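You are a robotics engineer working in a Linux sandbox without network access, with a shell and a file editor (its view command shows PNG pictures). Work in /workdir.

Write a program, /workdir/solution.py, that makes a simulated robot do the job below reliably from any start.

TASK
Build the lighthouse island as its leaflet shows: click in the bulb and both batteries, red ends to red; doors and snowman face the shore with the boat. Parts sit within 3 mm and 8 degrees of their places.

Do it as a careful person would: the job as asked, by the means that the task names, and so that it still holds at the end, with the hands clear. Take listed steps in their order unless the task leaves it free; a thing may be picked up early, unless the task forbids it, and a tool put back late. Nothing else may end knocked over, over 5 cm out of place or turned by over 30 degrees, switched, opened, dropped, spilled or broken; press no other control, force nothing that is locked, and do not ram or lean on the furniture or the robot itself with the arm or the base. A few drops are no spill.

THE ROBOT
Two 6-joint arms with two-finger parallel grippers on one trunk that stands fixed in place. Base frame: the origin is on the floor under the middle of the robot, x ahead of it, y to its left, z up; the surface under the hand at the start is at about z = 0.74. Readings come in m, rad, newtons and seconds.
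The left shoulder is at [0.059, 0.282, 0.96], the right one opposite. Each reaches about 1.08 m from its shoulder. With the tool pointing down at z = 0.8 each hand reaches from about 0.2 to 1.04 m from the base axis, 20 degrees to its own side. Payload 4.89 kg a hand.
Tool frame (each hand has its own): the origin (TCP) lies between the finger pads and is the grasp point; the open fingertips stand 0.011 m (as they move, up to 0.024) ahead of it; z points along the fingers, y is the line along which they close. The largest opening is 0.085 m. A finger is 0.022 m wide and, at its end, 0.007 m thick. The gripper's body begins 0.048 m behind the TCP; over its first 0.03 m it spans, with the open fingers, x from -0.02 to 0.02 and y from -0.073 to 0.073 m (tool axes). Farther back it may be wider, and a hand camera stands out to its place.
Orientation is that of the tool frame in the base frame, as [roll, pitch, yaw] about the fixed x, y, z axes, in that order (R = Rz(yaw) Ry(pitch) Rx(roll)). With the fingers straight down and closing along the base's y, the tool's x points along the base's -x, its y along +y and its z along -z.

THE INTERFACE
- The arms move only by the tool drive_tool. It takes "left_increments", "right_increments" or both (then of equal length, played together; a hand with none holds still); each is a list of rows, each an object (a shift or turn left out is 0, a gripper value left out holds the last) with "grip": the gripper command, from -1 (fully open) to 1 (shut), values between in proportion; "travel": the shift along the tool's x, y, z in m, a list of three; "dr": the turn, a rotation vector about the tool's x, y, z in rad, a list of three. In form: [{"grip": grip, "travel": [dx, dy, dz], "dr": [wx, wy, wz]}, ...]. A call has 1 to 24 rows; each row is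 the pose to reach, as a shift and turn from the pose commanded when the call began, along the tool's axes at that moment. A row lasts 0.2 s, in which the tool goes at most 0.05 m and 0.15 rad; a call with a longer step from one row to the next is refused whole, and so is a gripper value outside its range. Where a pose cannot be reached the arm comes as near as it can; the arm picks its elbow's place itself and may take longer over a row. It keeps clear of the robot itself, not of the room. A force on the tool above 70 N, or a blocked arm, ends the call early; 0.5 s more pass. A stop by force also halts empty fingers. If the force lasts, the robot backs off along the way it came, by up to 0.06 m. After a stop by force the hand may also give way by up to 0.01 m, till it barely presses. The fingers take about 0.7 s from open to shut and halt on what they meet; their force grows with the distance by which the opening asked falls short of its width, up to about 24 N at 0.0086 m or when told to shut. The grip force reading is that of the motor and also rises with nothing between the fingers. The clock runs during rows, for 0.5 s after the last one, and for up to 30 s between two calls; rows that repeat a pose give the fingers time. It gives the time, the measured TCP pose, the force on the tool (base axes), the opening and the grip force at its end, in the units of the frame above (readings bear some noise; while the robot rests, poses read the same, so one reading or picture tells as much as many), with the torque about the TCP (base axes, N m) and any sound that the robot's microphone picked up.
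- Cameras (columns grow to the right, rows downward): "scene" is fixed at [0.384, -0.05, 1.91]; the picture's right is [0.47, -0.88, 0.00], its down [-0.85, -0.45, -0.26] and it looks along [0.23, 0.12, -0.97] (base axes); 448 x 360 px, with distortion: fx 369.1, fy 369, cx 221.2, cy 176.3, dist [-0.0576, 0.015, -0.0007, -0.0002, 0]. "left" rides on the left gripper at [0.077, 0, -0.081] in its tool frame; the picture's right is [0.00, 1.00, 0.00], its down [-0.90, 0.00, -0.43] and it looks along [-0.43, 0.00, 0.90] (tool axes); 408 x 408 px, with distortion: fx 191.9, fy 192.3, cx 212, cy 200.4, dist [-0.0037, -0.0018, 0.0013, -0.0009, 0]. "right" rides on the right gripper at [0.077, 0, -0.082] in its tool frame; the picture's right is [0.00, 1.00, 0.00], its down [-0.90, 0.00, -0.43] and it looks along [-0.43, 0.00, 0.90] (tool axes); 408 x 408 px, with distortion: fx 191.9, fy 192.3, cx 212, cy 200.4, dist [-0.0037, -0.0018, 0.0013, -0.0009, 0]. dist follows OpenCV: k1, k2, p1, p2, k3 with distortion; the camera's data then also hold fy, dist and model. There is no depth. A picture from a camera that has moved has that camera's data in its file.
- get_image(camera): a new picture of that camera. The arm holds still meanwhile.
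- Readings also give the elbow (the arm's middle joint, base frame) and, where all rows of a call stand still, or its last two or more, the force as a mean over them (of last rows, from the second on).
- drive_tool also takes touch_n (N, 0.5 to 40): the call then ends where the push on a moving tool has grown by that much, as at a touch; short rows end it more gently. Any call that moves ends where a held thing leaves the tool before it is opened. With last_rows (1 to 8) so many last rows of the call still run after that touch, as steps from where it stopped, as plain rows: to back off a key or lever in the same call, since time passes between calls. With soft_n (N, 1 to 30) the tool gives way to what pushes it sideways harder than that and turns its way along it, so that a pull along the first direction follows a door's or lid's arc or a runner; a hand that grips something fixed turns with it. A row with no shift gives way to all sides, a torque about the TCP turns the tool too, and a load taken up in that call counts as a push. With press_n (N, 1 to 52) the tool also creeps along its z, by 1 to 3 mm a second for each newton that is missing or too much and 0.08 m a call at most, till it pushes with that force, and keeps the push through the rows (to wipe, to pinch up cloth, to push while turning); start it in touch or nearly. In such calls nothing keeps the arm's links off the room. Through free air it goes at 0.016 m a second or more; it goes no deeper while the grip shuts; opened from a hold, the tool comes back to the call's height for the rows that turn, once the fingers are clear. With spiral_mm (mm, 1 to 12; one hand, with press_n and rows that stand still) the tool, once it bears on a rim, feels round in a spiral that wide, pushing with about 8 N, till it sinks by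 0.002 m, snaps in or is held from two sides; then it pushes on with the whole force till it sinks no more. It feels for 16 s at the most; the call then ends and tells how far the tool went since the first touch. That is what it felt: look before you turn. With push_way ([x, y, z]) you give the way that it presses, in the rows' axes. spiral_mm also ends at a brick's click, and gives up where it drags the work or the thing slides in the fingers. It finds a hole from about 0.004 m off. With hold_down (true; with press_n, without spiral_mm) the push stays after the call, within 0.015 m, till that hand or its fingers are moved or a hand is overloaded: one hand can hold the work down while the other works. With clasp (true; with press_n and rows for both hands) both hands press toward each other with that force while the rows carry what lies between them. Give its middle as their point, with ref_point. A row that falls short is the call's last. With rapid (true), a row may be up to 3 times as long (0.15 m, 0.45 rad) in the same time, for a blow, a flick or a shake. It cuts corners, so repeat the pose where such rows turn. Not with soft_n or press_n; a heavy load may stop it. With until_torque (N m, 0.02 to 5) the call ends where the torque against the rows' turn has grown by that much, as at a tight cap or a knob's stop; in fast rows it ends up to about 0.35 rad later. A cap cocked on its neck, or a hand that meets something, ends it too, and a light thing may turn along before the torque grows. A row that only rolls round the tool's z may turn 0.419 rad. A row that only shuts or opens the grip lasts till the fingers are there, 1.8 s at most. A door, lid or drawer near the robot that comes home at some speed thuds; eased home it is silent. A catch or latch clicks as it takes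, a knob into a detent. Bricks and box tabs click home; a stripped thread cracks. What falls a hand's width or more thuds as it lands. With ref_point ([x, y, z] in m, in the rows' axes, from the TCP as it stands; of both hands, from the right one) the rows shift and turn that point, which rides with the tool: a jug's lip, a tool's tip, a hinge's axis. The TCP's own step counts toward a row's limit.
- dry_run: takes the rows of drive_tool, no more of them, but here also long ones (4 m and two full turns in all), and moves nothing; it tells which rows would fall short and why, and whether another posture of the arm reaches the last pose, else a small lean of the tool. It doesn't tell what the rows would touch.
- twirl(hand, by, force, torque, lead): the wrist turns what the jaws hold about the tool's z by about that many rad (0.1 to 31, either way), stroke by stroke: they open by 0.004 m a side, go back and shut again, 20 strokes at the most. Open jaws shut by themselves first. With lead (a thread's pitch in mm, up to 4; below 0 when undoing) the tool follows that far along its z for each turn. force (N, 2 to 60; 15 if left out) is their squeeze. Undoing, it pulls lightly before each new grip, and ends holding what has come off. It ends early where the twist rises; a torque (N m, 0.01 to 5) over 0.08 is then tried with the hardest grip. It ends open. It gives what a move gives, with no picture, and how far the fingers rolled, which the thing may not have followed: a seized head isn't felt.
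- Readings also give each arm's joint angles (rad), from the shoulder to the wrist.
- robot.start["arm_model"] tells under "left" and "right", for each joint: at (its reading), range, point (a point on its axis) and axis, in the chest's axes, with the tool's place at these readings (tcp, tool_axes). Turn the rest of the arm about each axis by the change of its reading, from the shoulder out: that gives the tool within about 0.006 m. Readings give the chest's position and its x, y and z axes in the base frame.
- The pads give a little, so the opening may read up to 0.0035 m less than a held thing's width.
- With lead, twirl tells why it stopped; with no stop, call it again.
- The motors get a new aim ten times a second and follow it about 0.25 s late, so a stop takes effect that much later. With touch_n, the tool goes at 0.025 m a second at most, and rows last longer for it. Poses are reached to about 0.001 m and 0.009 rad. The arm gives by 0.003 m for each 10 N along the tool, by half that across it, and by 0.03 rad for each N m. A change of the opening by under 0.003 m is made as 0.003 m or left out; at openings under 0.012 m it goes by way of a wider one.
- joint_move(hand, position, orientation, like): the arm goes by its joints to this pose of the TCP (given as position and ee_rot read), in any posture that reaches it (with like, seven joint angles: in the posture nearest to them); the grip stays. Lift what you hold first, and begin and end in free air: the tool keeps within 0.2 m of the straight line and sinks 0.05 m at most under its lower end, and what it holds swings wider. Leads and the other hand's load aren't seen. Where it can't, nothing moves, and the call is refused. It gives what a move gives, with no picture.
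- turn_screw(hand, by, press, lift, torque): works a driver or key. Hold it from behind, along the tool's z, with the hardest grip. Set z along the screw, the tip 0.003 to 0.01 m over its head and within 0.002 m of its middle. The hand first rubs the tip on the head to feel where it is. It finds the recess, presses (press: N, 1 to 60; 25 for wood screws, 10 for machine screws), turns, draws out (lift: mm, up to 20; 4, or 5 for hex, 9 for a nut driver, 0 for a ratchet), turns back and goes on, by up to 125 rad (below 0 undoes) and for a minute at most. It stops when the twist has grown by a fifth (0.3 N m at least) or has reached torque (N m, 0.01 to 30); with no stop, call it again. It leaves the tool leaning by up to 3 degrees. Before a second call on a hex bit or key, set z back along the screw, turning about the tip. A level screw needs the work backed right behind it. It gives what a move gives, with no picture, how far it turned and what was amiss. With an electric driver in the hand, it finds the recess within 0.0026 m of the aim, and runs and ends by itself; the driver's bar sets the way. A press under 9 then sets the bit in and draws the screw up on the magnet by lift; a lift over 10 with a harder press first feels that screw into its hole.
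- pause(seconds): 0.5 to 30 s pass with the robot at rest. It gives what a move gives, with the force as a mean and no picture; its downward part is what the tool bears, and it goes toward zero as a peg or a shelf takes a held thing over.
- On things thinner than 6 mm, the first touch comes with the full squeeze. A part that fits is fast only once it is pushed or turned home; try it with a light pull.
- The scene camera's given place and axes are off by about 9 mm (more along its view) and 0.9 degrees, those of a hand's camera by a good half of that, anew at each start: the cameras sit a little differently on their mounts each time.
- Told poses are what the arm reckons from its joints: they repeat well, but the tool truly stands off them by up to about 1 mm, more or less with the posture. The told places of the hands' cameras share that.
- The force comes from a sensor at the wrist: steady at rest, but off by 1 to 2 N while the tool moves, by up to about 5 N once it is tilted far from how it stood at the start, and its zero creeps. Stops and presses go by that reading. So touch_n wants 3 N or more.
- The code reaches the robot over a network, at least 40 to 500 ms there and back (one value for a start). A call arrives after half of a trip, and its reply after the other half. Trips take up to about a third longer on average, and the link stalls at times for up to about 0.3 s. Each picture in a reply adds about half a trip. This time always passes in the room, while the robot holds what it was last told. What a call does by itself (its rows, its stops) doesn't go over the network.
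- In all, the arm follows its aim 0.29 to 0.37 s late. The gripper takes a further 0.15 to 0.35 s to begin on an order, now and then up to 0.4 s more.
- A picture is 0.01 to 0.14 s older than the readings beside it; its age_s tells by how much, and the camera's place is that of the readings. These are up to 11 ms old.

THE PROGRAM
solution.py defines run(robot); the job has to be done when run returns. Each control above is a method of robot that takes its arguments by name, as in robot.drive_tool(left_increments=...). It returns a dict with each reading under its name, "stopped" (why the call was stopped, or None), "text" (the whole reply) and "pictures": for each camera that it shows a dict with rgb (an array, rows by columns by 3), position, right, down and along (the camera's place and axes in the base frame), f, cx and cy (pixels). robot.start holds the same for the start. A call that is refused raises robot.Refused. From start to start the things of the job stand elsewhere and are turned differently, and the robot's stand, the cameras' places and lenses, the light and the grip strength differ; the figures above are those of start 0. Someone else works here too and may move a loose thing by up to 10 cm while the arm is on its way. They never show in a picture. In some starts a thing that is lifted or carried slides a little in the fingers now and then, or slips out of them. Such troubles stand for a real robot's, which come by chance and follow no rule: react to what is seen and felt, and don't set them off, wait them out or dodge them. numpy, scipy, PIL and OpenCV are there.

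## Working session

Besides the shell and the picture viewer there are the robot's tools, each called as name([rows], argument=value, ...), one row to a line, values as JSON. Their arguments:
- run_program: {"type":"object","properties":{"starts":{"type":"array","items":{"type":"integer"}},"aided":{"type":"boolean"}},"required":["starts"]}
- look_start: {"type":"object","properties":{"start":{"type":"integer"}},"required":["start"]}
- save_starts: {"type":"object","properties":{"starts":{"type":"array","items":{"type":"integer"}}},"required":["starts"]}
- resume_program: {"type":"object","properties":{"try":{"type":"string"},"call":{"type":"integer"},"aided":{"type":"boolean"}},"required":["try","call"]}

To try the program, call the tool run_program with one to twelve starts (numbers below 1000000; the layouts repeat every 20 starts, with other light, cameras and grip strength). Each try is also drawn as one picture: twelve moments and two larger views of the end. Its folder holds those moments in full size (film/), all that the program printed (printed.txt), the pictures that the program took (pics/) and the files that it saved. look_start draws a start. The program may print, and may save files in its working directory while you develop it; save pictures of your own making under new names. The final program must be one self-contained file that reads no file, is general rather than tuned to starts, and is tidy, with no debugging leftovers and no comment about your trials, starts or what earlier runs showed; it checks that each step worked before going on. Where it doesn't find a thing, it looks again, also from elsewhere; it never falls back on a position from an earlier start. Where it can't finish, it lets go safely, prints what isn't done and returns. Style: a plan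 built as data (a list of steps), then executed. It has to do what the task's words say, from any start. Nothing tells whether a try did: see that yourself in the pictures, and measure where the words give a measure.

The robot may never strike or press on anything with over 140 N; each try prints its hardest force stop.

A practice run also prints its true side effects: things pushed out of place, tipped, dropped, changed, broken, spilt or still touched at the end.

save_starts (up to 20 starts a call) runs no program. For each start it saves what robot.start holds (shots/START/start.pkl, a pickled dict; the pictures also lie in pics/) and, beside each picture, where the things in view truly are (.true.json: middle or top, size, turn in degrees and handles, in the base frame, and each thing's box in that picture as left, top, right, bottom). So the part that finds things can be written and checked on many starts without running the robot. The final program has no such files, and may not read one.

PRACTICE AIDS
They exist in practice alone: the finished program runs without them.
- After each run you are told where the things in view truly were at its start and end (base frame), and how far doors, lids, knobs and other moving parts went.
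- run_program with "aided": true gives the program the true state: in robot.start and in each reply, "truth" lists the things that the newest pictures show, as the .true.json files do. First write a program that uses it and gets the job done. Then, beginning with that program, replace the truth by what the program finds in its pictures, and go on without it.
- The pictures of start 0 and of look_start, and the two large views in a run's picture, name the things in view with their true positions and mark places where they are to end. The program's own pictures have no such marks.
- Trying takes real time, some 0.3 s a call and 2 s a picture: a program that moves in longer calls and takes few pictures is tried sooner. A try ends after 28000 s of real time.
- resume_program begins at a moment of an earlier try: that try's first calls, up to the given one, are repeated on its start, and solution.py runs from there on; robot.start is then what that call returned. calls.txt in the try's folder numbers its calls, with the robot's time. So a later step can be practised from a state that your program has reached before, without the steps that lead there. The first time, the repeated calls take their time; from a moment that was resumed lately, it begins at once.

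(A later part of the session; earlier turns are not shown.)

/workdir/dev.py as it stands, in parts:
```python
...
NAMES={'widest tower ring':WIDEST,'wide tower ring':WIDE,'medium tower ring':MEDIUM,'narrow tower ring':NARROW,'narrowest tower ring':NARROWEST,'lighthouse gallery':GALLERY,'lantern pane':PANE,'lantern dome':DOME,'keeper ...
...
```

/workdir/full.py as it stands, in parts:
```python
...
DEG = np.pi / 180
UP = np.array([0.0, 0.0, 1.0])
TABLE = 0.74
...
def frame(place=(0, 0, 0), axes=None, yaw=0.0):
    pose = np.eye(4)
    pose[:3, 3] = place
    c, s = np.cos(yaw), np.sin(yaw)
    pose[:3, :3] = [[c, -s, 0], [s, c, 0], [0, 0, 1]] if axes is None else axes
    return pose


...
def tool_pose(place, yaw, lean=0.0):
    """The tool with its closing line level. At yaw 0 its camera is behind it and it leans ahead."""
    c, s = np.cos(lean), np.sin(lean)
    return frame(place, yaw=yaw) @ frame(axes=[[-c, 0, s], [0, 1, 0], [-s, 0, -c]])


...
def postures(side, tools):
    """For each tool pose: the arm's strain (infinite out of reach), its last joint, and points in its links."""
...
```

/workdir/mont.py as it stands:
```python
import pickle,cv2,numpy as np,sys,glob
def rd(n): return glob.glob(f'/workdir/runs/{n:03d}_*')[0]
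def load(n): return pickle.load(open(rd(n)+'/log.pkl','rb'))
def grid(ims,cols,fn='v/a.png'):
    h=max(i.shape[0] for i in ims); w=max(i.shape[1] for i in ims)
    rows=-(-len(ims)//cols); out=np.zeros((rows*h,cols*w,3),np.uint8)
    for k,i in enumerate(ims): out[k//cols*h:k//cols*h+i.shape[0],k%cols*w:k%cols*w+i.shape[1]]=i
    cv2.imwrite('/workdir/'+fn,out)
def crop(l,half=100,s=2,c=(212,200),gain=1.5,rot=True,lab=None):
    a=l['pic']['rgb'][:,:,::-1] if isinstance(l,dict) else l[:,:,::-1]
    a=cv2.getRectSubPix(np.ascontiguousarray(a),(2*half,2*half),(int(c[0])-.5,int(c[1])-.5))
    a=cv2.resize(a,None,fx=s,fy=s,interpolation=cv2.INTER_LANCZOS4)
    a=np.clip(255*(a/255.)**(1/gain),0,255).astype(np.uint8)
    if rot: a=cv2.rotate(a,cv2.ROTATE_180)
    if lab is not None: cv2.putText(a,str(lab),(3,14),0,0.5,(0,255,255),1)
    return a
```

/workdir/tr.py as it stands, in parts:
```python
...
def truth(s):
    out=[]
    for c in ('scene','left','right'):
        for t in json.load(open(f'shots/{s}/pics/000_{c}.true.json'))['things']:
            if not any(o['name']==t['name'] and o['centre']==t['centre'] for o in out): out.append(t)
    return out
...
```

View /workdir/start0/pics/000_scene.png

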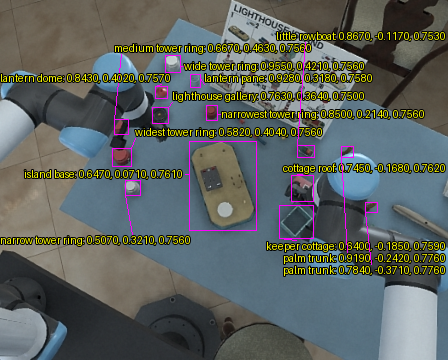

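```bash
cd /workdir && cat dev.py devlog.py replay.py ed.py ev.sh tt.sh t21.py | head -220; ls runs; ls runs/017* | head -20
```

```text
# offline helpers on top of full.py
from full import *
import pickle,glob,json
from mont import grid,crop,load
np.set_printoptions(precision=3,suppress=True,linewidth=160)
def overlay(v,items,size=400,half=None,gain=1.4,rot=True,covers=(),c=None,lab=None):
    us=[];U=[]
    for m,T in items:
        us.append(v.outline(m,T,covers,spacing=2).pixels); U.append(v.pixels(apply(T,m.points)))
    if c is None:
        U=np.concatenate(U); c=np.round((U.min(0)+U.max(0))/2).astype(int)
        if half is None: half=min(260,int((U.max(0)-U.min(0)).max()/2*1.2+8))
    s=size/(2*half+1)
    a=cv2.getRectSubPix(np.ascontiguousarray(v.rgb[:,:,::-1].astype(np.uint8)),(2*half+1,2*half+1),(float(c[0]),float(c[1])))
    a=cv2.resize(a,(size,size),interpolation=cv2.INTER_LANCZOS4); a=np.clip(255*(a/255.)**(1/gain),0,255).astype(np.uint8)
    for u in us:
        for p in (u-c+half+0.5)*s-0.5: cv2.circle(a,tuple(np.round(p*16).astype(int).tolist()),9,(0,255,255),-1,cv2.LINE_AA,4)
    a=cv2.rotate(a,cv2.ROTATE_180) if rot else a
    if lab is not None: cv2.putText(a,str(lab),(3,14),0,0.45,(255,255,255),1)
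    return a
M0=dict(left=twist(np.array([-5.71,-1.55,-.87,4.8,3.3,10.8])*1e-3),right=twist(np.array([3.15,5.16,-4.68,5.8,7.3,3.3])*1e-3))
def P(x,y,w=0,z=740): return frame(np.array([x,y,z])*MM,yaw=w*DEG)
K0=dict(base=(ISLAND,P(646.3,70.7,44.7)),r1=(WIDEST,P(581.3,403.9)),r2=(WIDE,P(953.5,420.9)),r3=(MEDIUM,P(666.5,462)),r4=(NARROW,P(506.6,320.6)),r5=(NARROWEST,P(849.4,213.6)),gal=(GALLERY,P(762.6,363.9)),dome=(DOME,P(841.9,401.2)),pane=(PANE,P(927.3,317.5)),cot=(COTTAGE,P(639.9,-185.1,161.3)),roof=(ROOF,P(745.2,-168.5,-97.2)),trunk=(TRUNK,P(784.1,-371.7)),snow=(SNOWMAN,P(852.6,-225.1,142)),boat=(BOAT,P(866.9,-118.1,84.1)),bat=(BATTERY,P(838.6,27.6,76.3)),bulb=(BULB,P(886.1,-39.8,165.9)),crown=(CROWN,P(659.8,-299.5,-154.4)))
def rlog(run,s): return pickle.load(open(f'/workdir/runs/{run:03d}_start{s}/log.pkl','rb'))
def views_of(D,mounts=None):
    st=D['log'][0][2]; tint={h:View(st['pictures'][h],np.eye(4),OPEN).tint for h in ('left','right')}; out=[]
    for tag,h,i in D['views']:
        v=View(D['log'][i][2]['pictures'][h],np.eye(4) if mounts is None else mounts[h],OPEN,tint[h]); v.tag,v.hand,v.truth=tag,h,D['log'][i][2].get('truth'); out.append(v)
    return out
def show(v,size=300): return cv2.resize(cv2.rotate(v.rgb[:,:,::-1].astype(np.uint8),cv2.ROTATE_180),(size,size),interpolation=cv2.INTER_AREA)
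NAMES={'widest tower ring':WIDEST,'wide tower ring':WIDE,'medium tower ring':MEDIUM,'narrow tower ring':NARROW,'narrowest tower ring':NARROWEST,'lighthouse gallery':GALLERY,'lantern pane':PANE,'lantern dome':DOME,'keeper cottage':COTTAGE,'cottage roof':ROOF,'palm trunk':TRUNK,'palm crown':CROWN,'little rowboat':BOAT,'beacon bulb':BULB,'sand snowman':SNOWMAN}
def prepared(run,s):
    D=rlog(run,s); V=views_of(D); O=V[:3]; b=Bench()
    places=[v.on_level([p],TABLE)[0] for v in O for p,_ in seeds(v,'sand',6)[:2]]
    sc,I=find_large(O,ISLAND,[p for p in places if abs(p[1])<.6 and p[0]<1.1],np.arange(12)*30*DEG)
    sl,Lf=find_large(O[1:],LEAFLET,[np.array([x,y,TABLE]) for x in (.7,.85,1.0) for y in (-.15,.15)],np.array([-10,0,10])*DEG)
    for h in ('left','right'):
        M,I=calibrate([v for v in V if v.hand==h and v.tag=='cal'],I)
        for v in V:
            if v.hand==h: v.mount(M)
    b.island=I; b.leaflet=refine(LEAFLET.mesh,Lf,O,[.02,.02,0,0,0,.1],reaches=(10,8,6,4,3,2))
    return b,V
from devlog import undump
class _R: pass
def state(D,name): return undump(D['states'][name][1],_R())
def pic(D,i,b=None):
    b=b or state(D,list(D['states'])[0]); n,kw,r=D['log'][i]; h=[x for x in b.hands if x.name==kw['camera']][0]
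    op=[r for n,k,r in D['log'][:i] if n!='get_image' and 'refused' not in r][-1][h.name+'_width']
    return View(r['pictures'][h.name],h.mount,op,h.tint)
def pics(D,a,b): return [i for i in range(a,min(b+1,len(D['log']))) if D['log'][i][0]=='get_image']
def calls(D,a,b):
    for i,(n,kw,r) in enumerate(D['log']):
        if a<=i<=b:
            if n!='drive_tool' or 'refused' in r: print(i,n,r.get('refused','')); continue
            k=[k for k in kw if 'increments' in k][0]; h=k.split('_')[0]
            print(i,h[0],len(kw[k]),(np.array(kw[k][-1]['travel'])*1e3).round(1),{a:b for a,b in kw.items() if a!=k},r['clock'],(np.array(r[h+'_position'])*1e3).round(1),r[h+'_ft_force'],r[h+'_ft_torque'],r[h+'_width'],(r['stopped'] or '')[:60],r['text'].split('heard')[1][:30] if 'heard' in r['text'] else '')
# development only: records every reply of the robot, and the builder's state at each step
import pickle,time,io,traceback,sys
import full
class Logged:
    def __init__(s,robot):
        s.r=robot; s.start=robot.start; s.Refused=robot.Refused; s.log=[('start',{},robot.start)]; s.t0=time.time()
    def __getattr__(s,name):
        f=getattr(s.r,name)
        def call(**kw):
            try: r=f(**kw)
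            except s.Refused as e: s.log.append((name,kw,{'refused':str(e)})); raise
            s.log.append((name,kw,r))
            if name=='get_image': full.TRACE.append('    [pic %d %s]'%(len(s.log)-1,kw['camera']))
            return r
        return call
    def save(s,**extra):
        pickle.dump(dict(log=s.log,wall=(s.t0,time.time()),**extra),open('log.pkl','wb'))
        open('trace.txt','w').write('\n'.join(full.TRACE)+'\n')
def registry():
    R={}
    for n,k in vars(full).items():
        if isinstance(k,full.Kind):
            R["K"+n]=k; R["M"+n]=k.mesh
            for i,r in enumerate(k.rests): R['R%s%d'%(n,i)]=r
    for s in full.PLAN: R['S'+s.name]=s
    return R
def dump(b):
    R={id(v):k for k,v in registry().items()}; R[id(b.hands[0].robot)]='robot'; f=io.BytesIO()
    class P(pickle.Pickler):
        def persistent_id(s,o): return R.get(id(o))
    P(f).dump(b); return f.getvalue()
def undump(data,robot):
    R=registry(); R['robot']=robot
    class U(pickle.Unpickler):
        def persistent_load(s,k): return R[k]
    return U(io.BytesIO(data)).load()
# feeds a logged run's replies to the current code (only valid while the calls stay the same)
from dev import *
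import full,sys
class Fake:
    class Refused(Exception): pass
    def __init__(s,D,i): s.L=D['log']; s.i=i; s.start=s.L[0][2]
    def nxt(s,name):
        s.i+=1
        while s.L[s.i][0]!=name: s.i+=1
        return s.L[s.i][2]
    def drive_tool(s,**k):
        if s.L[s.i+1][0]!='drive_tool':
            return [r for n,k,r in s.L[:s.i+1] if n=='drive_tool'][-1]
        return s.nxt('drive_tool')
    def get_image(s,**k): r=s.nxt('get_image'); full.TRACE.append('#%d'%s.i); return r
def replay(run,s,name,f):
    D=rlog(run,s); i,data=D['states'][name]; b=undump(data,Fake(D,i)); full.TRACE.clear()
    try: f(b,STEPS[name])
    except Trouble as e: full.TRACE.append('TROUBLE %s'%e)
    print('\n'.join(full.TRACE)); return b
if __name__=='__main__':
    replay(int(sys.argv[1]),int(sys.argv[2]),sys.argv[3],lambda b,st:(b.fit(st),b.check(st)))
def sub(p,*pairs):
    t=open(p).read()
    for a,b in pairs:
        assert t.count(a)==1,(p,a,t.count(a)); t=t.replace(a,b)
    open(p,'w').write(t)
def between(p,a,b,new):
    t=open(p).read(); i=t.index(a); j=t.index(b,i) if b else len(t); open(p,'w').write(t[:i]+new+t[j:])
#!/bin/bash
# ev.sh run : events of all starts
for d in runs/$(printf %03d $1)_start*; do echo "-- ${d##*_}"; awk '/^==/{st=$0;next} /^    \[pic/{p=$2;next} /TROUBLE|SLID|FAILED|NOT DONE|anew|restage|Error|^set .* [1-9][0-9]* -?[0-9]+\.[0-9]* \[/{ if($0!=last) print "  " substr(st,4) " #" p ": " $0; last=$0}' $d/trace.txt | tr -s ' ' | cut -c1-130 | head -${2:-14}; done
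#!/bin/bash
# tt.sh run start from to : trace between two step names, pics inlined
f=runs/$(printf %03d $1)_start$2/trace.txt
awk -v a="== $3" -v b="== $4" 'index($0,a)==1{p=1} p&&b!="== "&&index($0,b)==1{p=0} p' $f | sed 's/^    \[pic \([0-9]*\) \(.\).*/#\1\2/' | tr -s ' ' | awk '/^#/{printf "%s ",$0;next}{print}'
from dev import *
from tr import truth
import time,sys
class RB:
    def __init__(s,n): s.start=pickle.load(open(f'shots/{n}/start.pkl','rb'))
for s in range(20):
    b=Builder(RB(s)); T=truth(s); B=b.bench
    for t in T:
        sp=frame((*t['centre'][:2],TABLE),yaw=t['yaw']*DEG)
        if t['name']=='island base': B.island=sp
        elif t['name'] in NAMES: k=NAMES[t['name']]; B.loose.append(Thing(k,k.rests[0],sp,1,True))
    rng=np.random.default_rng(s)
    for k in (BATTERY,BATTERY,BULB,SNOWMAN):
        sp=B.free_spots(np.array([.8,0,TABLE]))[rng.integers(4)]; B.loose.append(Thing(k,k.rests[0],sp@frame(yaw=rng.uniform(0,6.28)),1,True))
    out=[]; t0=time.time()
    for st in PLAN:
        th=B.best(st.kind)
        if th is not None:
            R=list(routes(b.hands,th,th.rest.finals,shifted(B.island@st.seat,st.proud*UP),st.turns,B.relief(th)))
            if not R: out.append('NO:'+st.name)
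            elif st.kind in(BULB,BOAT,SNOWMAN):
                r=min(R,key=lambda r:r.cost); g=B.island@st.seat@frame(yaw=r.turn)@inverse(th.rest.pose)@r.grasp
                out.append('%s %s %.1f y%.0f l%.0f'%(st.name,r.hand.name[0],r.cost,yaw_of(g)/DEG,lean_of(g)/DEG))
            B.forget(th)
        B.built[st]=st.seat
    print(s,'%.0f %.1fs'%(yaw_of(B.island)/DEG,time.time()-t0),' | '.join(out))
002_start0
003_start0
004_start0
005_start0
006_start0
007_start0
008_start0
009_start0
010_start0
010_start5
010_start8
011_start0
012_start0
012_start1
012_start2
013_start3
014_start0
014_start1
014_start2
014_start3
015_start0
015_start1
015_start2
015_start3
016_start0
016_start10
016_start11
016_start12
016_start4
016_start5
016_start6
016_start7
016_start8
016_start9
017_start10
017_start12
017_start13
017_start14
017_start15
017_start16
017_start17
017_start18
017_start19
017_start7
017_start8
017_start9
runs/017_start10:
calls.txt
film
film.png
log.pkl
pics
printed.txt
solution.py
trace.txt

runs/017_start12:
calls.txt
film
film.png
log.pkl
pics
printed.txt
solution.py
trace.txt
```

```bash
cd /workdir && for k in snowman cottage "widest ring"; do echo "== $k"; for d in runs/01[67]_start*; do echo -n "${d##*/}: "; grep "^front $k" $d/trace.txt | sed "s/front $k //" | awk '{printf "(%s %s %s) ",$1,$2,$3}'; echo; done; done | cut -c1-200
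```

```text
== snowman
016_start0: (0.21 None 0.72) (0.31 None 0.56) (1.38 142.27 0.86) (1.36 358.91 0.97) 
016_start10: (0.19 None 0.87) (1.16 77.13 0.7) (1.16 -0.64 0.88) (0.93 0.93 1.) 
016_start11: 
016_start12: 
016_start4: (0.18 None 0.82) (0.19 None 0.88) (0.35 None 0.63) (1.36 80.23 0.82) (0.98 -0.24 1.) 
016_start5: (0.13 None 0.88) (0.16 None 0.94) (0.24 None 0.92) (1.38 159.59 0.86) (1.5 0.58 0.99) (1.14 0.18 0.95) 
016_start6: 
016_start7: 
016_start8: (0.75 288.85 0.57) (0.93 1.58 0.9) (0.66 0.05 0.87) 
016_start9: 
017_start10: (0.18 None 0.96) (1.11 77.08 0.72) (1.05 -0.34 0.89) (0.92 0.79 1.) 
017_start12: (1.44 144.72 0.94) (0.67 358.3 1.) 
017_start13: (0.26 None 0.91) (0.25 None 0.86) (0.15 None 0.94) (0.98 254.04 0.56) (0.88 357.73 0.92) (1.12 0.94 1.) 
017_start14: (0.14 None 0.95) (0.41 None 0.56) (1.45 32.09 0.72) (1.46 359.01 0.91) (1.17 0.34 1.) 
017_start15: (0.13 None 0.58) (0.19 None 0.56) (0.47 None 0.9) (1.4 121.3 0.99) (1.09 -0.34 0.97) 
017_start16: (0.51 322.89 0.92) (0.84 319.93 0.56) (0.6 321.5 0.56) (1.42 352.45 0.92) (1.33 353.02 0.9) 
017_start17: (0.17 None 0.69) (0.15 None 0.93) (1.38 328.48 0.55) (1.46 2.28 0.88) (0.95 358.94 1.) 
017_start18: (1.5 329.87 0.99) (1.47 -0.49 1.) 
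017_start19: (0.27 None 0.97) (0.29 None 0.6) (1.47 151.9 0.83) (0. None 0.) (1.49 -0.1 0.99) (1.3 357.48 0.97) 
017_start7: (0.38 None 0.92) (1.37 220.76 1.) (1.26 358.3 1.) 
017_start8: (0.17 None 0.91) (1.01 290.47 0.83) (1.15 -0.5 0.92) (0.72 1.57 0.97) 
017_start9: (0.76 299.25 0.59) (0.96 3.49 0.86) (1.21 -0.15 1.) 
== cottage
016_start0: (1.4 0. 0.93) 
016_start10: (0. None 0.72) (0. None 0.88) (1.21 180. 0.8) 
016_start11: (1.43 180. 0.98) 
016_start12: (0. None -0.75) (0. None -0.89) (1.35 0. 0.78) 
016_start4: (0. None -0.93) (1.29 0. 0.77) 
016_start5: (0.92 180. 0.77) 
016_start6: (1.45 180. 1.) 
016_start7: (0. None 0.76) (0. None 0.9) (1.04 180. 0.76) 
016_start8: (0.83 180. 0.77) 
016_start9: (1.33 0. 0.79) 
017_start10: (0. None -1.) (1.39 0. 0.93) (1.18 0. 0.89) 
017_start12: (1.3 0. 0.76) (1.05 0. 0.86) 
017_start13: (0. None -1.) (0.8 0. 0.76) (1.05 0. 0.86) 
017_start14: (1.46 0. 0.93) (1. 0. 0.88) 
017_start15: (1.13 180. 0.77) (0.8 0. 0.88) 
017_start16: (0. None -0.93) (0.8 0. 0.77) (0.68 0. 0.87) 
017_start17: (0. None 0.79) (0. None 0.92) (1.07 180. 0.77) (0.92 0. 0.86) 
017_start18: (0. None 0.79) (0. None 0.92) (1.06 180. 0.76) (1.08 0. 0.85) 
017_start19: (0. None -0.93) (1.06 0. 0.75) (0.82 0. 0.85) 
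017_start7: (0. None 0.76) (0. None 0.9) (1.05 180. 0.76) (0.99 0. 0.86) 
017_start8: (0.81 180. 0.77) (0.98 0. 0.85) 
017_start9: (1.34 0. 0.8) (1.18 0. 0.79) (1.18 0. 0.79) (1.09 0. 0.89) 
== widest ring
016_start0: (0.47 None 0.56) (0.2 None 0.56) (0.07 None 0.55) (0.21 None 0.55) (0.86 3.14 0.81) (1.02 359.5 0.88) (0.79 356.78 0.92) 
016_start10: (0.8 312.7 0.83) (0.94 360.25 0.9) (0.68 359.63 0.85) 
016_start11: (1.26 3.49 1.) (0.62 356.93 0.91) 
016_start12: (0.17 None 0.56) (0.63 130.04 0.7) (1.06 0.21 0.9) (0.71 358.98 0.86) 
016_start4: (0.29 None 0.56) (0.12 None 0.55) (1. 68.36 0.83) (0.56 359.98 0.86) 
016_start5: (0.61 294.22 0.63) (0.94 2.09 0.89) (1.18 297.32 1.) (0.64 2.24 0.89) 
016_start6: (0.38 None 0.55) (0.17 None 0.56) (0.25 None 0.56) (0.21 None 0.56) (0.97 335.77 0.95) (0.62 1.01 0.89) 
016_start7: (0.54 60.05 0.55) (1.08 6.17 0.87) (0.61 359.6 0.88) 
016_start8: (0.27 None 0.56) (0.23 None 0.55) (0.21 None 0.55) (0.14 None 0.55) (0.88 275.53 0.83) (0.74 359.04 0.85) 
016_start9: (1.16 238.24 0.93) (1.16 0.09 0.92) (0.68 0.82 0.87) 
017_start10: (0.78 312.73 0.83) (0.94 0.49 0.89) (0.69 359.44 0.85) 
017_start12: (0.17 None 0.55) (0.15 None 0.55) (0.15 None 0.56) (0.97 129.97 0.86) (1.06 0.54 0.9) (0.71 358.63 0.86) 
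017_start13: (0.16 None 0.56) (1.28 264.83 0.96) (0.78 0.69 0.88) 
017_start14: (0.22 None 0.56) (0.23 None 0.55) (0.85 231.12 0.84) (0.79 0.08 0.95) 
017_start15: (1.25 353.49 1.) (0.57 357.45 0.88) 
017_start16: (0.27 None 0.56) (0.62 191.37 0.67) (0.99 0.78 0.89) (0.59 359.02 0.85) 
017_start17: (1.12 214.34 0.91) (1.12 -0.1 0.91) (0.7 -0.47 0.86) 
017_start18: (0.12 None 0.56) (0.72 81.15 0.67) (1.33 -0.3 0.92) (0.74 0.37 0.88) 
017_start19: (1.15 251.03 0.93) (1.18 0.02 0.94) (0.57 356.83 0.87) 
017_start7: (0.55 60.38 0.56) (1.09 6.51 0.88) (0.62 359.22 0.88) 
017_start8: (0.29 None 0.55) (0.26 None 0.55) (0.23 None 0.56) (0.18 None 0.55) (0.91 275.44 0.83) (0.76 359.45 0.84) 
017_start9: (1.17 238.32 0.92) (1.13 0.34 0.91) (0.66 360.42 0.85) 
```

```bash
cd /workdir && ./tt.sh 17 14 pane dome; ./tt.sh 17 14 boat ""
```

```text
== pane 273
restage pane left 3.95 [0.52 0.14]
#276l refind pane 0.2 [-2.19 1.25] 2.24
PRINT pane: the pane is not where it was
TROUBLE the pane is not where it was
#278l route left 1.24 -45. -0. 345. 14.
#280l refind pane 0.79 [-3.03 0.2 ] 0.
gripped pane 33.1 [0.11 0.04 0.82] [0.4 0.1 0.3]
#283l held [ 0.51 -0.05 0. ] 0.75
#285l load 0.81
under [-0.19 -1.27 0. ] 0.64
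#288l load 0.8
set pane 0 -0.48 [-0.11 0.21] [-0.6 1. 5.1] False 1 0.02
#292r check pane [0.53 0.45 0. ] 0.74
== boat 388
PRINT boat: the boat cannot be got at
TROUBLE the boat cannot be got at
#390r PRINT boat: the boat cannot be got at
TROUBLE the boat cannot be got at
#392r PRINT boat: the boat cannot be got at
TROUBLE the boat cannot be got at
#394r PRINT boat: the boat cannot be got at
TROUBLE the boat cannot be got at
#396r PRINT boat: the boat cannot be got at
TROUBLE the boat cannot be got at
#398r PRINT boat: the boat cannot be got at
TROUBLE the boat cannot be got at
#400r PRINT boat: the boat cannot be got at
TROUBLE the boat cannot be got at
#402r PRINT boat: the boat cannot be got at
TROUBLE the boat cannot be got at
#404r PRINT boat: the boat cannot be got at
TROUBLE the boat cannot be got at
#406r PRINT boat: the boat cannot be got at
TROUBLE the boat cannot be got at
PRINT Not done: boat
```

```bash
cd /workdir && cat tr.py | head -30; cat > t29.py <<'E'
from dev import *
from tr import truth
rows=[]
for s in range(20):
    for t in truth(s):
        x,y=t['centre'][:2]
        if t['name'] in NAMES or 'batter' in t['name']: rows.append((np.hypot(x-.06,abs(y)-.42),s,t['name'],x,y,t['yaw']))
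rows.sort(reverse=True)
for r in rows[:14]: print('%.3f %d %s %.3f %.3f %.0f'%r)
A=np.array([r[3:5] for r in rows]); print(A.min(0),A.max(0))
print(sorted({t['name'] for s in range(20) for t in truth(s)}))
E
python t29.py
```

```text
import json,glob,pickle,numpy as np
def truth(s):
    out=[]
    for c in ('scene','left','right'):
        for t in json.load(open(f'shots/{s}/pics/000_{c}.true.json'))['things']:
            if not any(o['name']==t['name'] and o['centre']==t['centre'] for o in out): out.append(t)
    return out
if __name__=='__main__':
    import collections
    D=collections.defaultdict(list)
    for s in range(20):
        T=truth(s)
        d=pickle.load(open(f'shots/{s}/start.pkl','rb'))
        b=[t for t in T if t['name']=='island base'][0]
        print(s,len(T),b['centre'],b['yaw'],b['foot_top_z'],d['left_position'],d['right_position'],d['chest position'],np.round(d['pictures']['scene']['position'],2), d['pictures']['left']['f'])
        for t in T: D[t['name']].append(t)
    for n,l in D.items():
        c=np.array([t['centre'] for t in l])
        print(n,len(l),c.min(0),c.max(0),set(tuple(t['size']) for t in l),set(t['tilt'] for t in l), set(k for t in l for k in t)-{'name','centre','size','yaw','tilt','foot_top_z','box'})
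0.997 14 little rowboat 1.056 -0.378 42
0.967 6 medium tower ring 1.004 0.212 91
0.954 18 lighthouse gallery 1.007 0.308 146
0.949 16 lighthouse gallery 0.997 0.270 -148
0.938 5 lantern pane 0.986 0.269 -66
0.937 6 palm crown 0.997 -0.431 -134
0.923 14 narrowest tower ring 0.948 0.169 70
0.917 4 medium tower ring 0.967 0.282 -15
0.916 11 narrowest tower ring 0.959 0.246 125
0.912 18 palm crown 0.963 -0.292 -100
0.904 9 little rowboat 0.937 -0.201 114
0.895 0 wide tower ring 0.955 0.421 -16
0.894 10 narrowest tower ring 0.952 0.368 -94
0.892 4 palm crown 0.951 -0.381 95
[ 0.331 -0.547] [1.056 0.463]
['cottage roof', 'island base', 'keeper cottage', 'lantern dome', 'lantern pane', 'lighthouse gallery', 'little rowboat', 'medium tower ring', 'narrow tower ring', 'narrowest tower ring', 'palm crown', 'palm trunk', 'wide tower ring', 'widest tower ring']
```

```bash
cd /workdir && cat > t30.py <<'E'
from dev import *
# furthest distance from the shoulder at which a grasp with given heading mismatch and lean is possible (with 5 cm lift)
for z in (0.01,):
  for lean in (0,10,20,30,40,44,50,60):
    row=[]
    for mis in (0,15,30,45,-15,-30,-45):
        best=0
        for r in np.arange(0.8,1.2,0.005):
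            b=-4*DEG
            p=np.array([.06+r*np.cos(b),.42+r*np.sin(b),TABLE+z])
            T=tool_pose(p,b+mis*DEG+np.pi,-lean*DEG)@frame((0,0,-.02))
            ok=np.isfinite(postures(1,np.array([T,frame(.05*UP)@T]))[0]).all()
            T=tool_pose(p,b+mis*DEG,lean*DEG)@frame((0,0,-.02))
            ok2=np.isfinite(postures(1,np.array([T,frame(.05*UP)@T]))[0]).all()
            if ok: best=r
            if ok2: best2=r
        row.append('%.3f/%.3f'%(best,best2))
    print(lean,' '.join(row))
E
python t30.py
```

```text
0 0.000/0.915 0.000/0.915 0.915/0.915 0.915/0.915 0.915/0.915 0.915/0.915 0.915/0.915
10 0.815/0.960 0.000/0.960 0.955/0.955 0.945/0.945 0.960/0.960 0.955/0.955 0.945/0.945
20 0.825/1.000 0.000/1.000 0.990/0.990 0.975/0.975 1.000/1.000 0.990/0.990 0.975/0.975
30 0.810/1.035 0.000/1.030 1.020/1.020 1.000/1.000 1.035/1.035 1.020/1.020 1.000/1.000
40 0.000/1.060 0.000/1.055 1.040/1.040 1.015/1.015 1.060/1.060 1.045/1.045 1.020/1.020
44 0.000/1.070 0.000/1.060 1.045/1.045 1.020/1.020 1.065/1.065 1.050/1.050 1.025/1.025
50 0.000/1.075 0.000/1.070 1.050/1.050 1.020/1.020 1.075/1.075 1.055/1.055 1.035/1.035
60 0.000/1.080 0.000/1.070 1.050/1.050 1.015/1.015 1.075/1.075 1.060/1.060 1.035/1.035
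```

```bash
cd /workdir && ./tt.sh 17 16 snowman boat | cut -c1-400 | head -60; cat > t31.py <<'E'
from dev import *
ims=[cv2.imread(f'shots/{s}/pics/000_scene.png') for s in (3,6,9,16)]
cv2.imwrite('v/a.png',np.vstack([np.hstack(ims[:2]),np.hstack(ims[2:])]))
E
python t31.py
```

```text
== snowman 336
#338r refind snowman 0.6 [ 1.48 -0.95] 0.
front snowman 0.51 322.89 0.92
route right 1.1 67.89 10. 0. 14.
#340r refind snowman 0.59 [-0.2 0.06] 0.
gripped snowman 18.4 [0.09 0.14 0.18] [-1.4 -0.3 0.4]
#343r held [0.02 0.12 0. ] 0.74
#345r load 0.76
island [-0.06 1.39] -0.23 0.69
#348r load 0.75
set snowman 0 -0.34 [0.32 0.07] [-0.9 -0.8 0.4] True 1 9.96
#351r island [-0.19 -0.18] 0.05 0.72
front snowman 0.84 319.93 0.56
check snowman [ 0.63 0.17 -40.07] 0.83
#353r island [0.21 0.17] 0.01 0.66
front snowman 0.6 321.5 0.56
check snowman [ 0.48 0.23 -38.5 ] 0.82
PRINT snowman: the snowman is out of place
TROUBLE the snowman is out of place
route right 1.3 80.91 20. 0. 14.
#355r refind snowman 0.36 [-0.12 -0.37] -0.
gripped snowman 18.8 [0.11 0.18 0.04] [-0.8 -1.1 -0.2]
#358r held [ 0.65 0.03 -0. ] 0.66
#360r load 0.74
island [ 0.22 -0.27] -0.02 0.52
#363r load 0.71
set snowman 0 -0.1 [-0.36 0.24] [-1.3 -1. 0.7] True 1 20.1
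#366r island [-0.26 0.11] -0.02 0.63
front snowman 1.42 352.45 0.92
check snowman [ 0.46 -0.24 -7.55] 0.83
#368r island [ 0.01 -0.02] 0. 0.68
front snowman 1.33 353.02 0.9
check snowman [ 0.39 -0.28 -6.98] 0.83
PRINT snowman: the snowman is out of place
TROUBLE the snowman is out of place
route right 1.12 97.39 20. 0. 14.
#370r refind snowman 0.23 [0.04 0.18] 0.
PRINT snowman: the snowman is not where it was
TROUBLE the snowman is not where it was
#372r #374r #376r #378r #380r #382r #384r #386r #388r #390r #392r lag 0 [-0.19 -0.11 1.78] [-0.21 -0.11 -0.18]
lag 1 [-0.2 0.21 1.68] [-0.21 -0.11 -0.18]
#397l #399l #401l #403l #405l #407l #409l #411l #413l #416r #418r #420r #422r #424r #426r #428r #430r #432r #434r PRINT snowman: the snowman cannot be got at
TROUBLE the snowman cannot be got at
#436r #438r #440r #442r #444r #446r #448r #450r #452r #454r #456r #459l #461l #463l #465l #467l #469l #471l #473l #475l #478r #480r #482r #484r #486r #488r #490r #492r PRINT snowman: the snowman cannot be got at
TROUBLE the snowman cannot be got at
#494r #496r #498r #500r #502r #504r #506r #508r #510r #512r restage snowman right 5.15 [ 0.52 -0.4 ]
lag 0 [-0.29 0.62 -1.7 ] [ 0.71 0.89 -0.53]
lag 1 [-0.4 0.68 -1.64] [ 0.71 0.77 -0.53]
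#516r refind snowman 0.1 [9.94 5.79] 3.66
PRINT snowman: the snowman is not where it was
TROUBLE the snowman is not where it was
lag 0 [-2.86 -1.35 4.74] [-1.41 0.98 -0.09]
lag 1 [-2.91 -1.57 4.64] [-1.52 0.92 -0.09]
lag 2 [-0.73 0.36 -3.76] [ 1.01 0.34 -0.28]
#520r #522r #524r lag 0 [-1.96 -0.73 -1.27] [-0.09 -0.17 0.18]
lag 1 [-1.81 -0.9 -1.27] [-0.09 -0.17 0.18]
#528r #530r #532r #534r #536r #538r #540r #542r #545l #547l #549l #551l #553l #555l #557l #559l #561l #564r #566r #568r #570r #572r #574r #576r #578r #580r #582r #585l #587l #589l #591l #593l #595l #597l #599l #601l #604r #606r #608r #610r #612r #614r #616r #618r #620r #622r #625l #627l #629l #631l #633l #635l #637l #639l #641l PRINT snowman: no snowman is to be seen
TROUBLE no snowman is to be seen
PRINT Not done: snowman, boat
```

View /workdir/v/a.png

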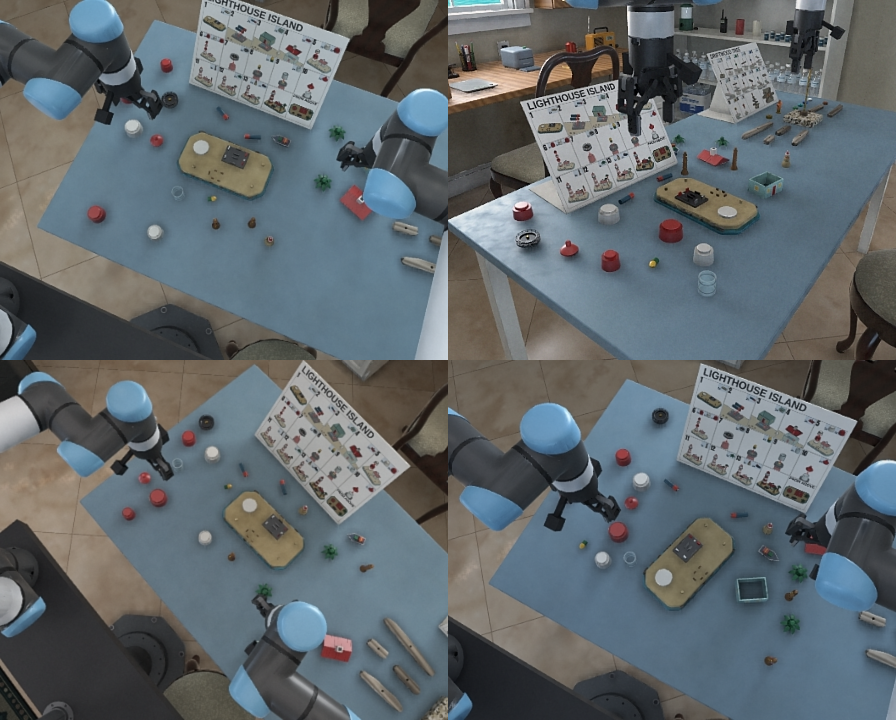

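```bash
cd /workdir && for r in 16 17; do for d in runs/0${r}_start*; do s=${d##*start}; echo -n "$r/$s: "; grep -E "^(set|check) boat" $d/trace.txt | tr -s ' ' | sed 's/set boat //; s/check boat/CK/' | awk '{if($1=="CK")printf "%s | ",$0; else printf "k%s h%s | ",$1,$2}'; echo; done; done | cut -c1-200; for r in 17; do for d in runs/0${r}_start*; do s=${d##*start}; echo -n "$r/$s: "; grep -E "^(set|check) .* battery" $d/trace.txt | tr -s ' ' | sed 's/set [a-z]* battery //; s/check [a-z]* battery/CK/' | awk '{if($1=="CK")printf "%s | ",$0; else printf "k%s h%s | ",$1,$2}'; echo; done; done | cut -c1-250
```

```text
16/0: k0 h0.36 | CK [ 0.39 -0.21 -0.16] 0.85 | 
16/10: k0 h-0.01 | CK [ 0.65 -0.11 0.07] 0.88 | 
16/11: 
16/12: 
16/4: k0 h-0.08 | CK [-0.02 -0.16 -0.12] 0.86 | 
16/5: k0 h0.12 | CK [ 0.29 0.23 -0.08] 0.93 | 
16/6: 
16/7: 
16/8: k0 h0.17 | CK [0.34 0.39 0.35] 0.71 | 
16/9: 
17/10: k0 h-0.21 | CK [ 0.23 -0.17 -0.16] 0.85 | 
17/12: k0 h-0.07 | CK [ 0.45 0.16 -0.13] 0.78 | 
17/13: k0 h3.46 | k1 h3.52 | k2 h3.51 | k3 h3.51 | k4 h-0.11 | CK [-0.16 -0.01 1.02] 0.87 | 
17/14: 
17/15: k0 h5.95 | k1 h-0.03 | CK [ 0.87 -0.22 -0.72] 0.84 | 
17/16: 
17/17: k0 h0.16 | CK [ 0.37 -0.21 0.09] 0.84 | 
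17/18: k0 h3.76 | k1 h4.07 | k2 h4.03 | k3 h3.66 | k4 h4.14 | k5 h3.88 | k6 h3.65 | k7 h3.24 | k8 h4.12 | k9 h4.4 | k10 h2.83 | CK [ 2.22 0.03 -2.01] 0.9 | 
17/19: k0 h-0.39 | CK [-0.41 0.15 -0.25] 0.86 | 
17/7: k0 h0.17 | CK [-0.13 0.2 -0.55] 0.83 | 
17/8: k0 h0.25 | CK [0.32 0.03 0.17] 0.72 | 
17/9: k0 h6.11 | k1 h6.16 | k2 h6.13 | k3 h0.32 | CK [ 0.36 -0.32 0.39] 0.71 | 
17/10: k0 h5.85 | CK [-0.2 0.43 0.45] 0.65 | k0 h5.86 | CK [-0.48 -0.2 -0.28] 0.72 | 
17/12: k0 h11.38 | k1 h11.91 | k2 h5.35 | CK [-0.01 0.73 0.08] 0.62 | k0 h5.74 | CK [-0.6 -0.04 -0. ] 0.6 | 
17/13: k0 h13.3 | k1 h12.23 | k2 h6.91 | CK [-0.38 0.75 1.24] 0.69 | k0 h5.76 | CK [-0.43 -0.3 0.56] 0.68 | 
17/14: k0 h11.15 | k1 h11.76 | k2 h5.72 | CK [-0.25 0.3 -0.46] 0.74 | k0 h11.44 | k0 h5.54 | CK [-0.56 0.06 -0.68] 0.79 | 
17/15: k0 h6.21 | CK [-0.61 0.26 0.2 ] 0.77 | k0 h5.84 | CK [-0.35 -0.12 -0.03] 0.79 | 
17/16: k0 h5.82 | CK [-0.21 0.36 -0.04] 0.72 | k0 h11.02 | k1 h11.22 | k2 h5.54 | CK [-0.47 -0.72 -0.5 ] 0.57 | 
17/17: k0 h5.98 | CK [-0.14 0.12 0.08] 0.76 | k0 h6.05 | CK [-0.42 -0.33 -0.3 ] 0.58 | 
17/18: k0 h5.71 | CK [-0.51 -0.44 -0.02] 0.77 | k0 h5.23 | CK [-0.5 -0.26 -0.09] 0.69 | 
17/19: k0 h6.96 | CK [ 2.32 -0.09 1.01] 0.62 | k0 h5.59 | CK [-0.53 -0.54 -0.35] 0.66 | 
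17/7: k0 h7.5 | CK [-0.21 -0.02 -0.02] 0.69 | k0 h11.36 | k1 h12.14 | k2 h5.61 | CK [-0.25 -0.27 -0.43] 0.77 | 
17/8: k0 h5.36 | CK [-0.56 -0.04 -0.84] 0.59 | k0 h5.65 | CK [-0.51 -0.41 0.59] 0.6 | 
17/9: k0 h5.81 | CK [-0.38 0.63 -0.25] 0.59 | k0 h6.18 | CK [-0.38 -0.1 0.16] 0.62 | 
```

```bash
cd /workdir && ./tt.sh 17 19 "widest ring" "back palm trunk" | grep -E "==|under|set |check|island|route|held" | cut -c1-110 | tr '\n' ' ' | sed 's/== /\n/g'; echo; ls runs/017_start19; cat runs/017_start19/printed.txt | tail -5
```

```text
widest ring 124 route left 3.17 -48.95 -0. 0. 14. #134l held [-0.38 -0.17 -0. ] 0.73 island [ 2.03 -0.21] 0.22 0.46 set widest ring 0 0.05 [-0.47 -0.19] [0. 0.3 0.8] True 1 -0.05 #142l island [-0.13 -0.19] 0.04 0.73 check widest ring [-0.21 0.33 -3.17] 0.77 
wide ring 142 route left 3.48 150. -0. 300. 14. #147l held [-0.1 -0.06 0. ] 0.86 under [-0.03 0.33 0. ] 0.74 set wide ring 0 -0.19 [-0.06 0.26] [0. 0.2 0.9] True 1 -0.09 #155l check wide ring [-0.13 0.26 0. ] 0.81 
medium ring 155 route left 3.62 150. -0. 300. 14. #160l held [-0.04 -0.18 0. ] 0.85 under [-0.15 0.04 0. ] 0.75 set medium ring 0 -0.27 [ 0.5 -0.27] [-0.2 0.4 0.6] True 1 -0.02 #168l check medium ring [-0.61 0.46 -0. ] 0.8 
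narrow ring 168 route left 3.41 150. -0. 300. 14. #173l held [ 0.16 -0.14 0. ] 0.88 under [0.24 0.55 0. ] 0.72 set narrow ring 0 -0.07 [0.05 0.2 ] [-0.1 -0.1 1.3] True 1 -0.15 #181l check narrow ring [-0.23 0.28 -0. ] 0.82 
narrowest ring 181 route left 3.03 135. -0. 315. 14. #186l held [-0.32 -0.04 0. ] 0.82 under [-0.08 0.13 0. ] 0.82 set narrowest ring 0 -0.01 [-0.09 -0.37] [-1. 0.9 5.8] False 1 -0.16 #194l check narrowest ring [-0.34 -0.01 -0. ] 0.74 
gallery 194 route left 1.37 150. -0. 285. 14. #199l held [ 0.14 -0.15 0. ] 0.49 under [-0.1 -0.15 0. ] 0.76 set gallery 0 0.06 [ 0.03 -0.21] [-0.5 0.6 4.7] False 1 -0.09 #207l check gallery [ 0.1 -0.1 0. ] 0.63 
bulb 207 route left 3.56 86.14 5. 165. 14. #212l held [-0.2 -0.02 0.12] 0.77 under [-1.03 -0.44 0.06] 0.67 #220l set bulb 0 1.03 [-0.14 0.19] [-1.1 0.7 0.7] True 1 -84.92 #233l check bulb [-0.31 -0.28 0. ] 0.79 
pane 233 route left 1.45 30. -0. 315. 14. #238l held [-0.02 -0.13 0. ] 0.73 under [-0.76 -0.26 0. ] 0.63 set pane 0 0.08 [0.01 0.08] [-1. 1.1 5.7] False 2 -0.15 #246l check pane [ 0.38 -0.19 0. ] 0.62 
dome 246 route left 0.05 30. -0. 315. 14. #251l held [ 0.04 0.02 -0. ] 0.65 under [-0.54 -0.48 0. ] 0.47 set dome 0 -0.41 [ 0.25 -0.01] [-1. 0.5 5.4] False 2 -0.07 #259l check dome [ 0.32 0.38 -0. ] 0.74 
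calls.txt
film
film.png
log.pkl
pics
printed.txt
solution.py
trace.txt
The lighthouse island is built.
```

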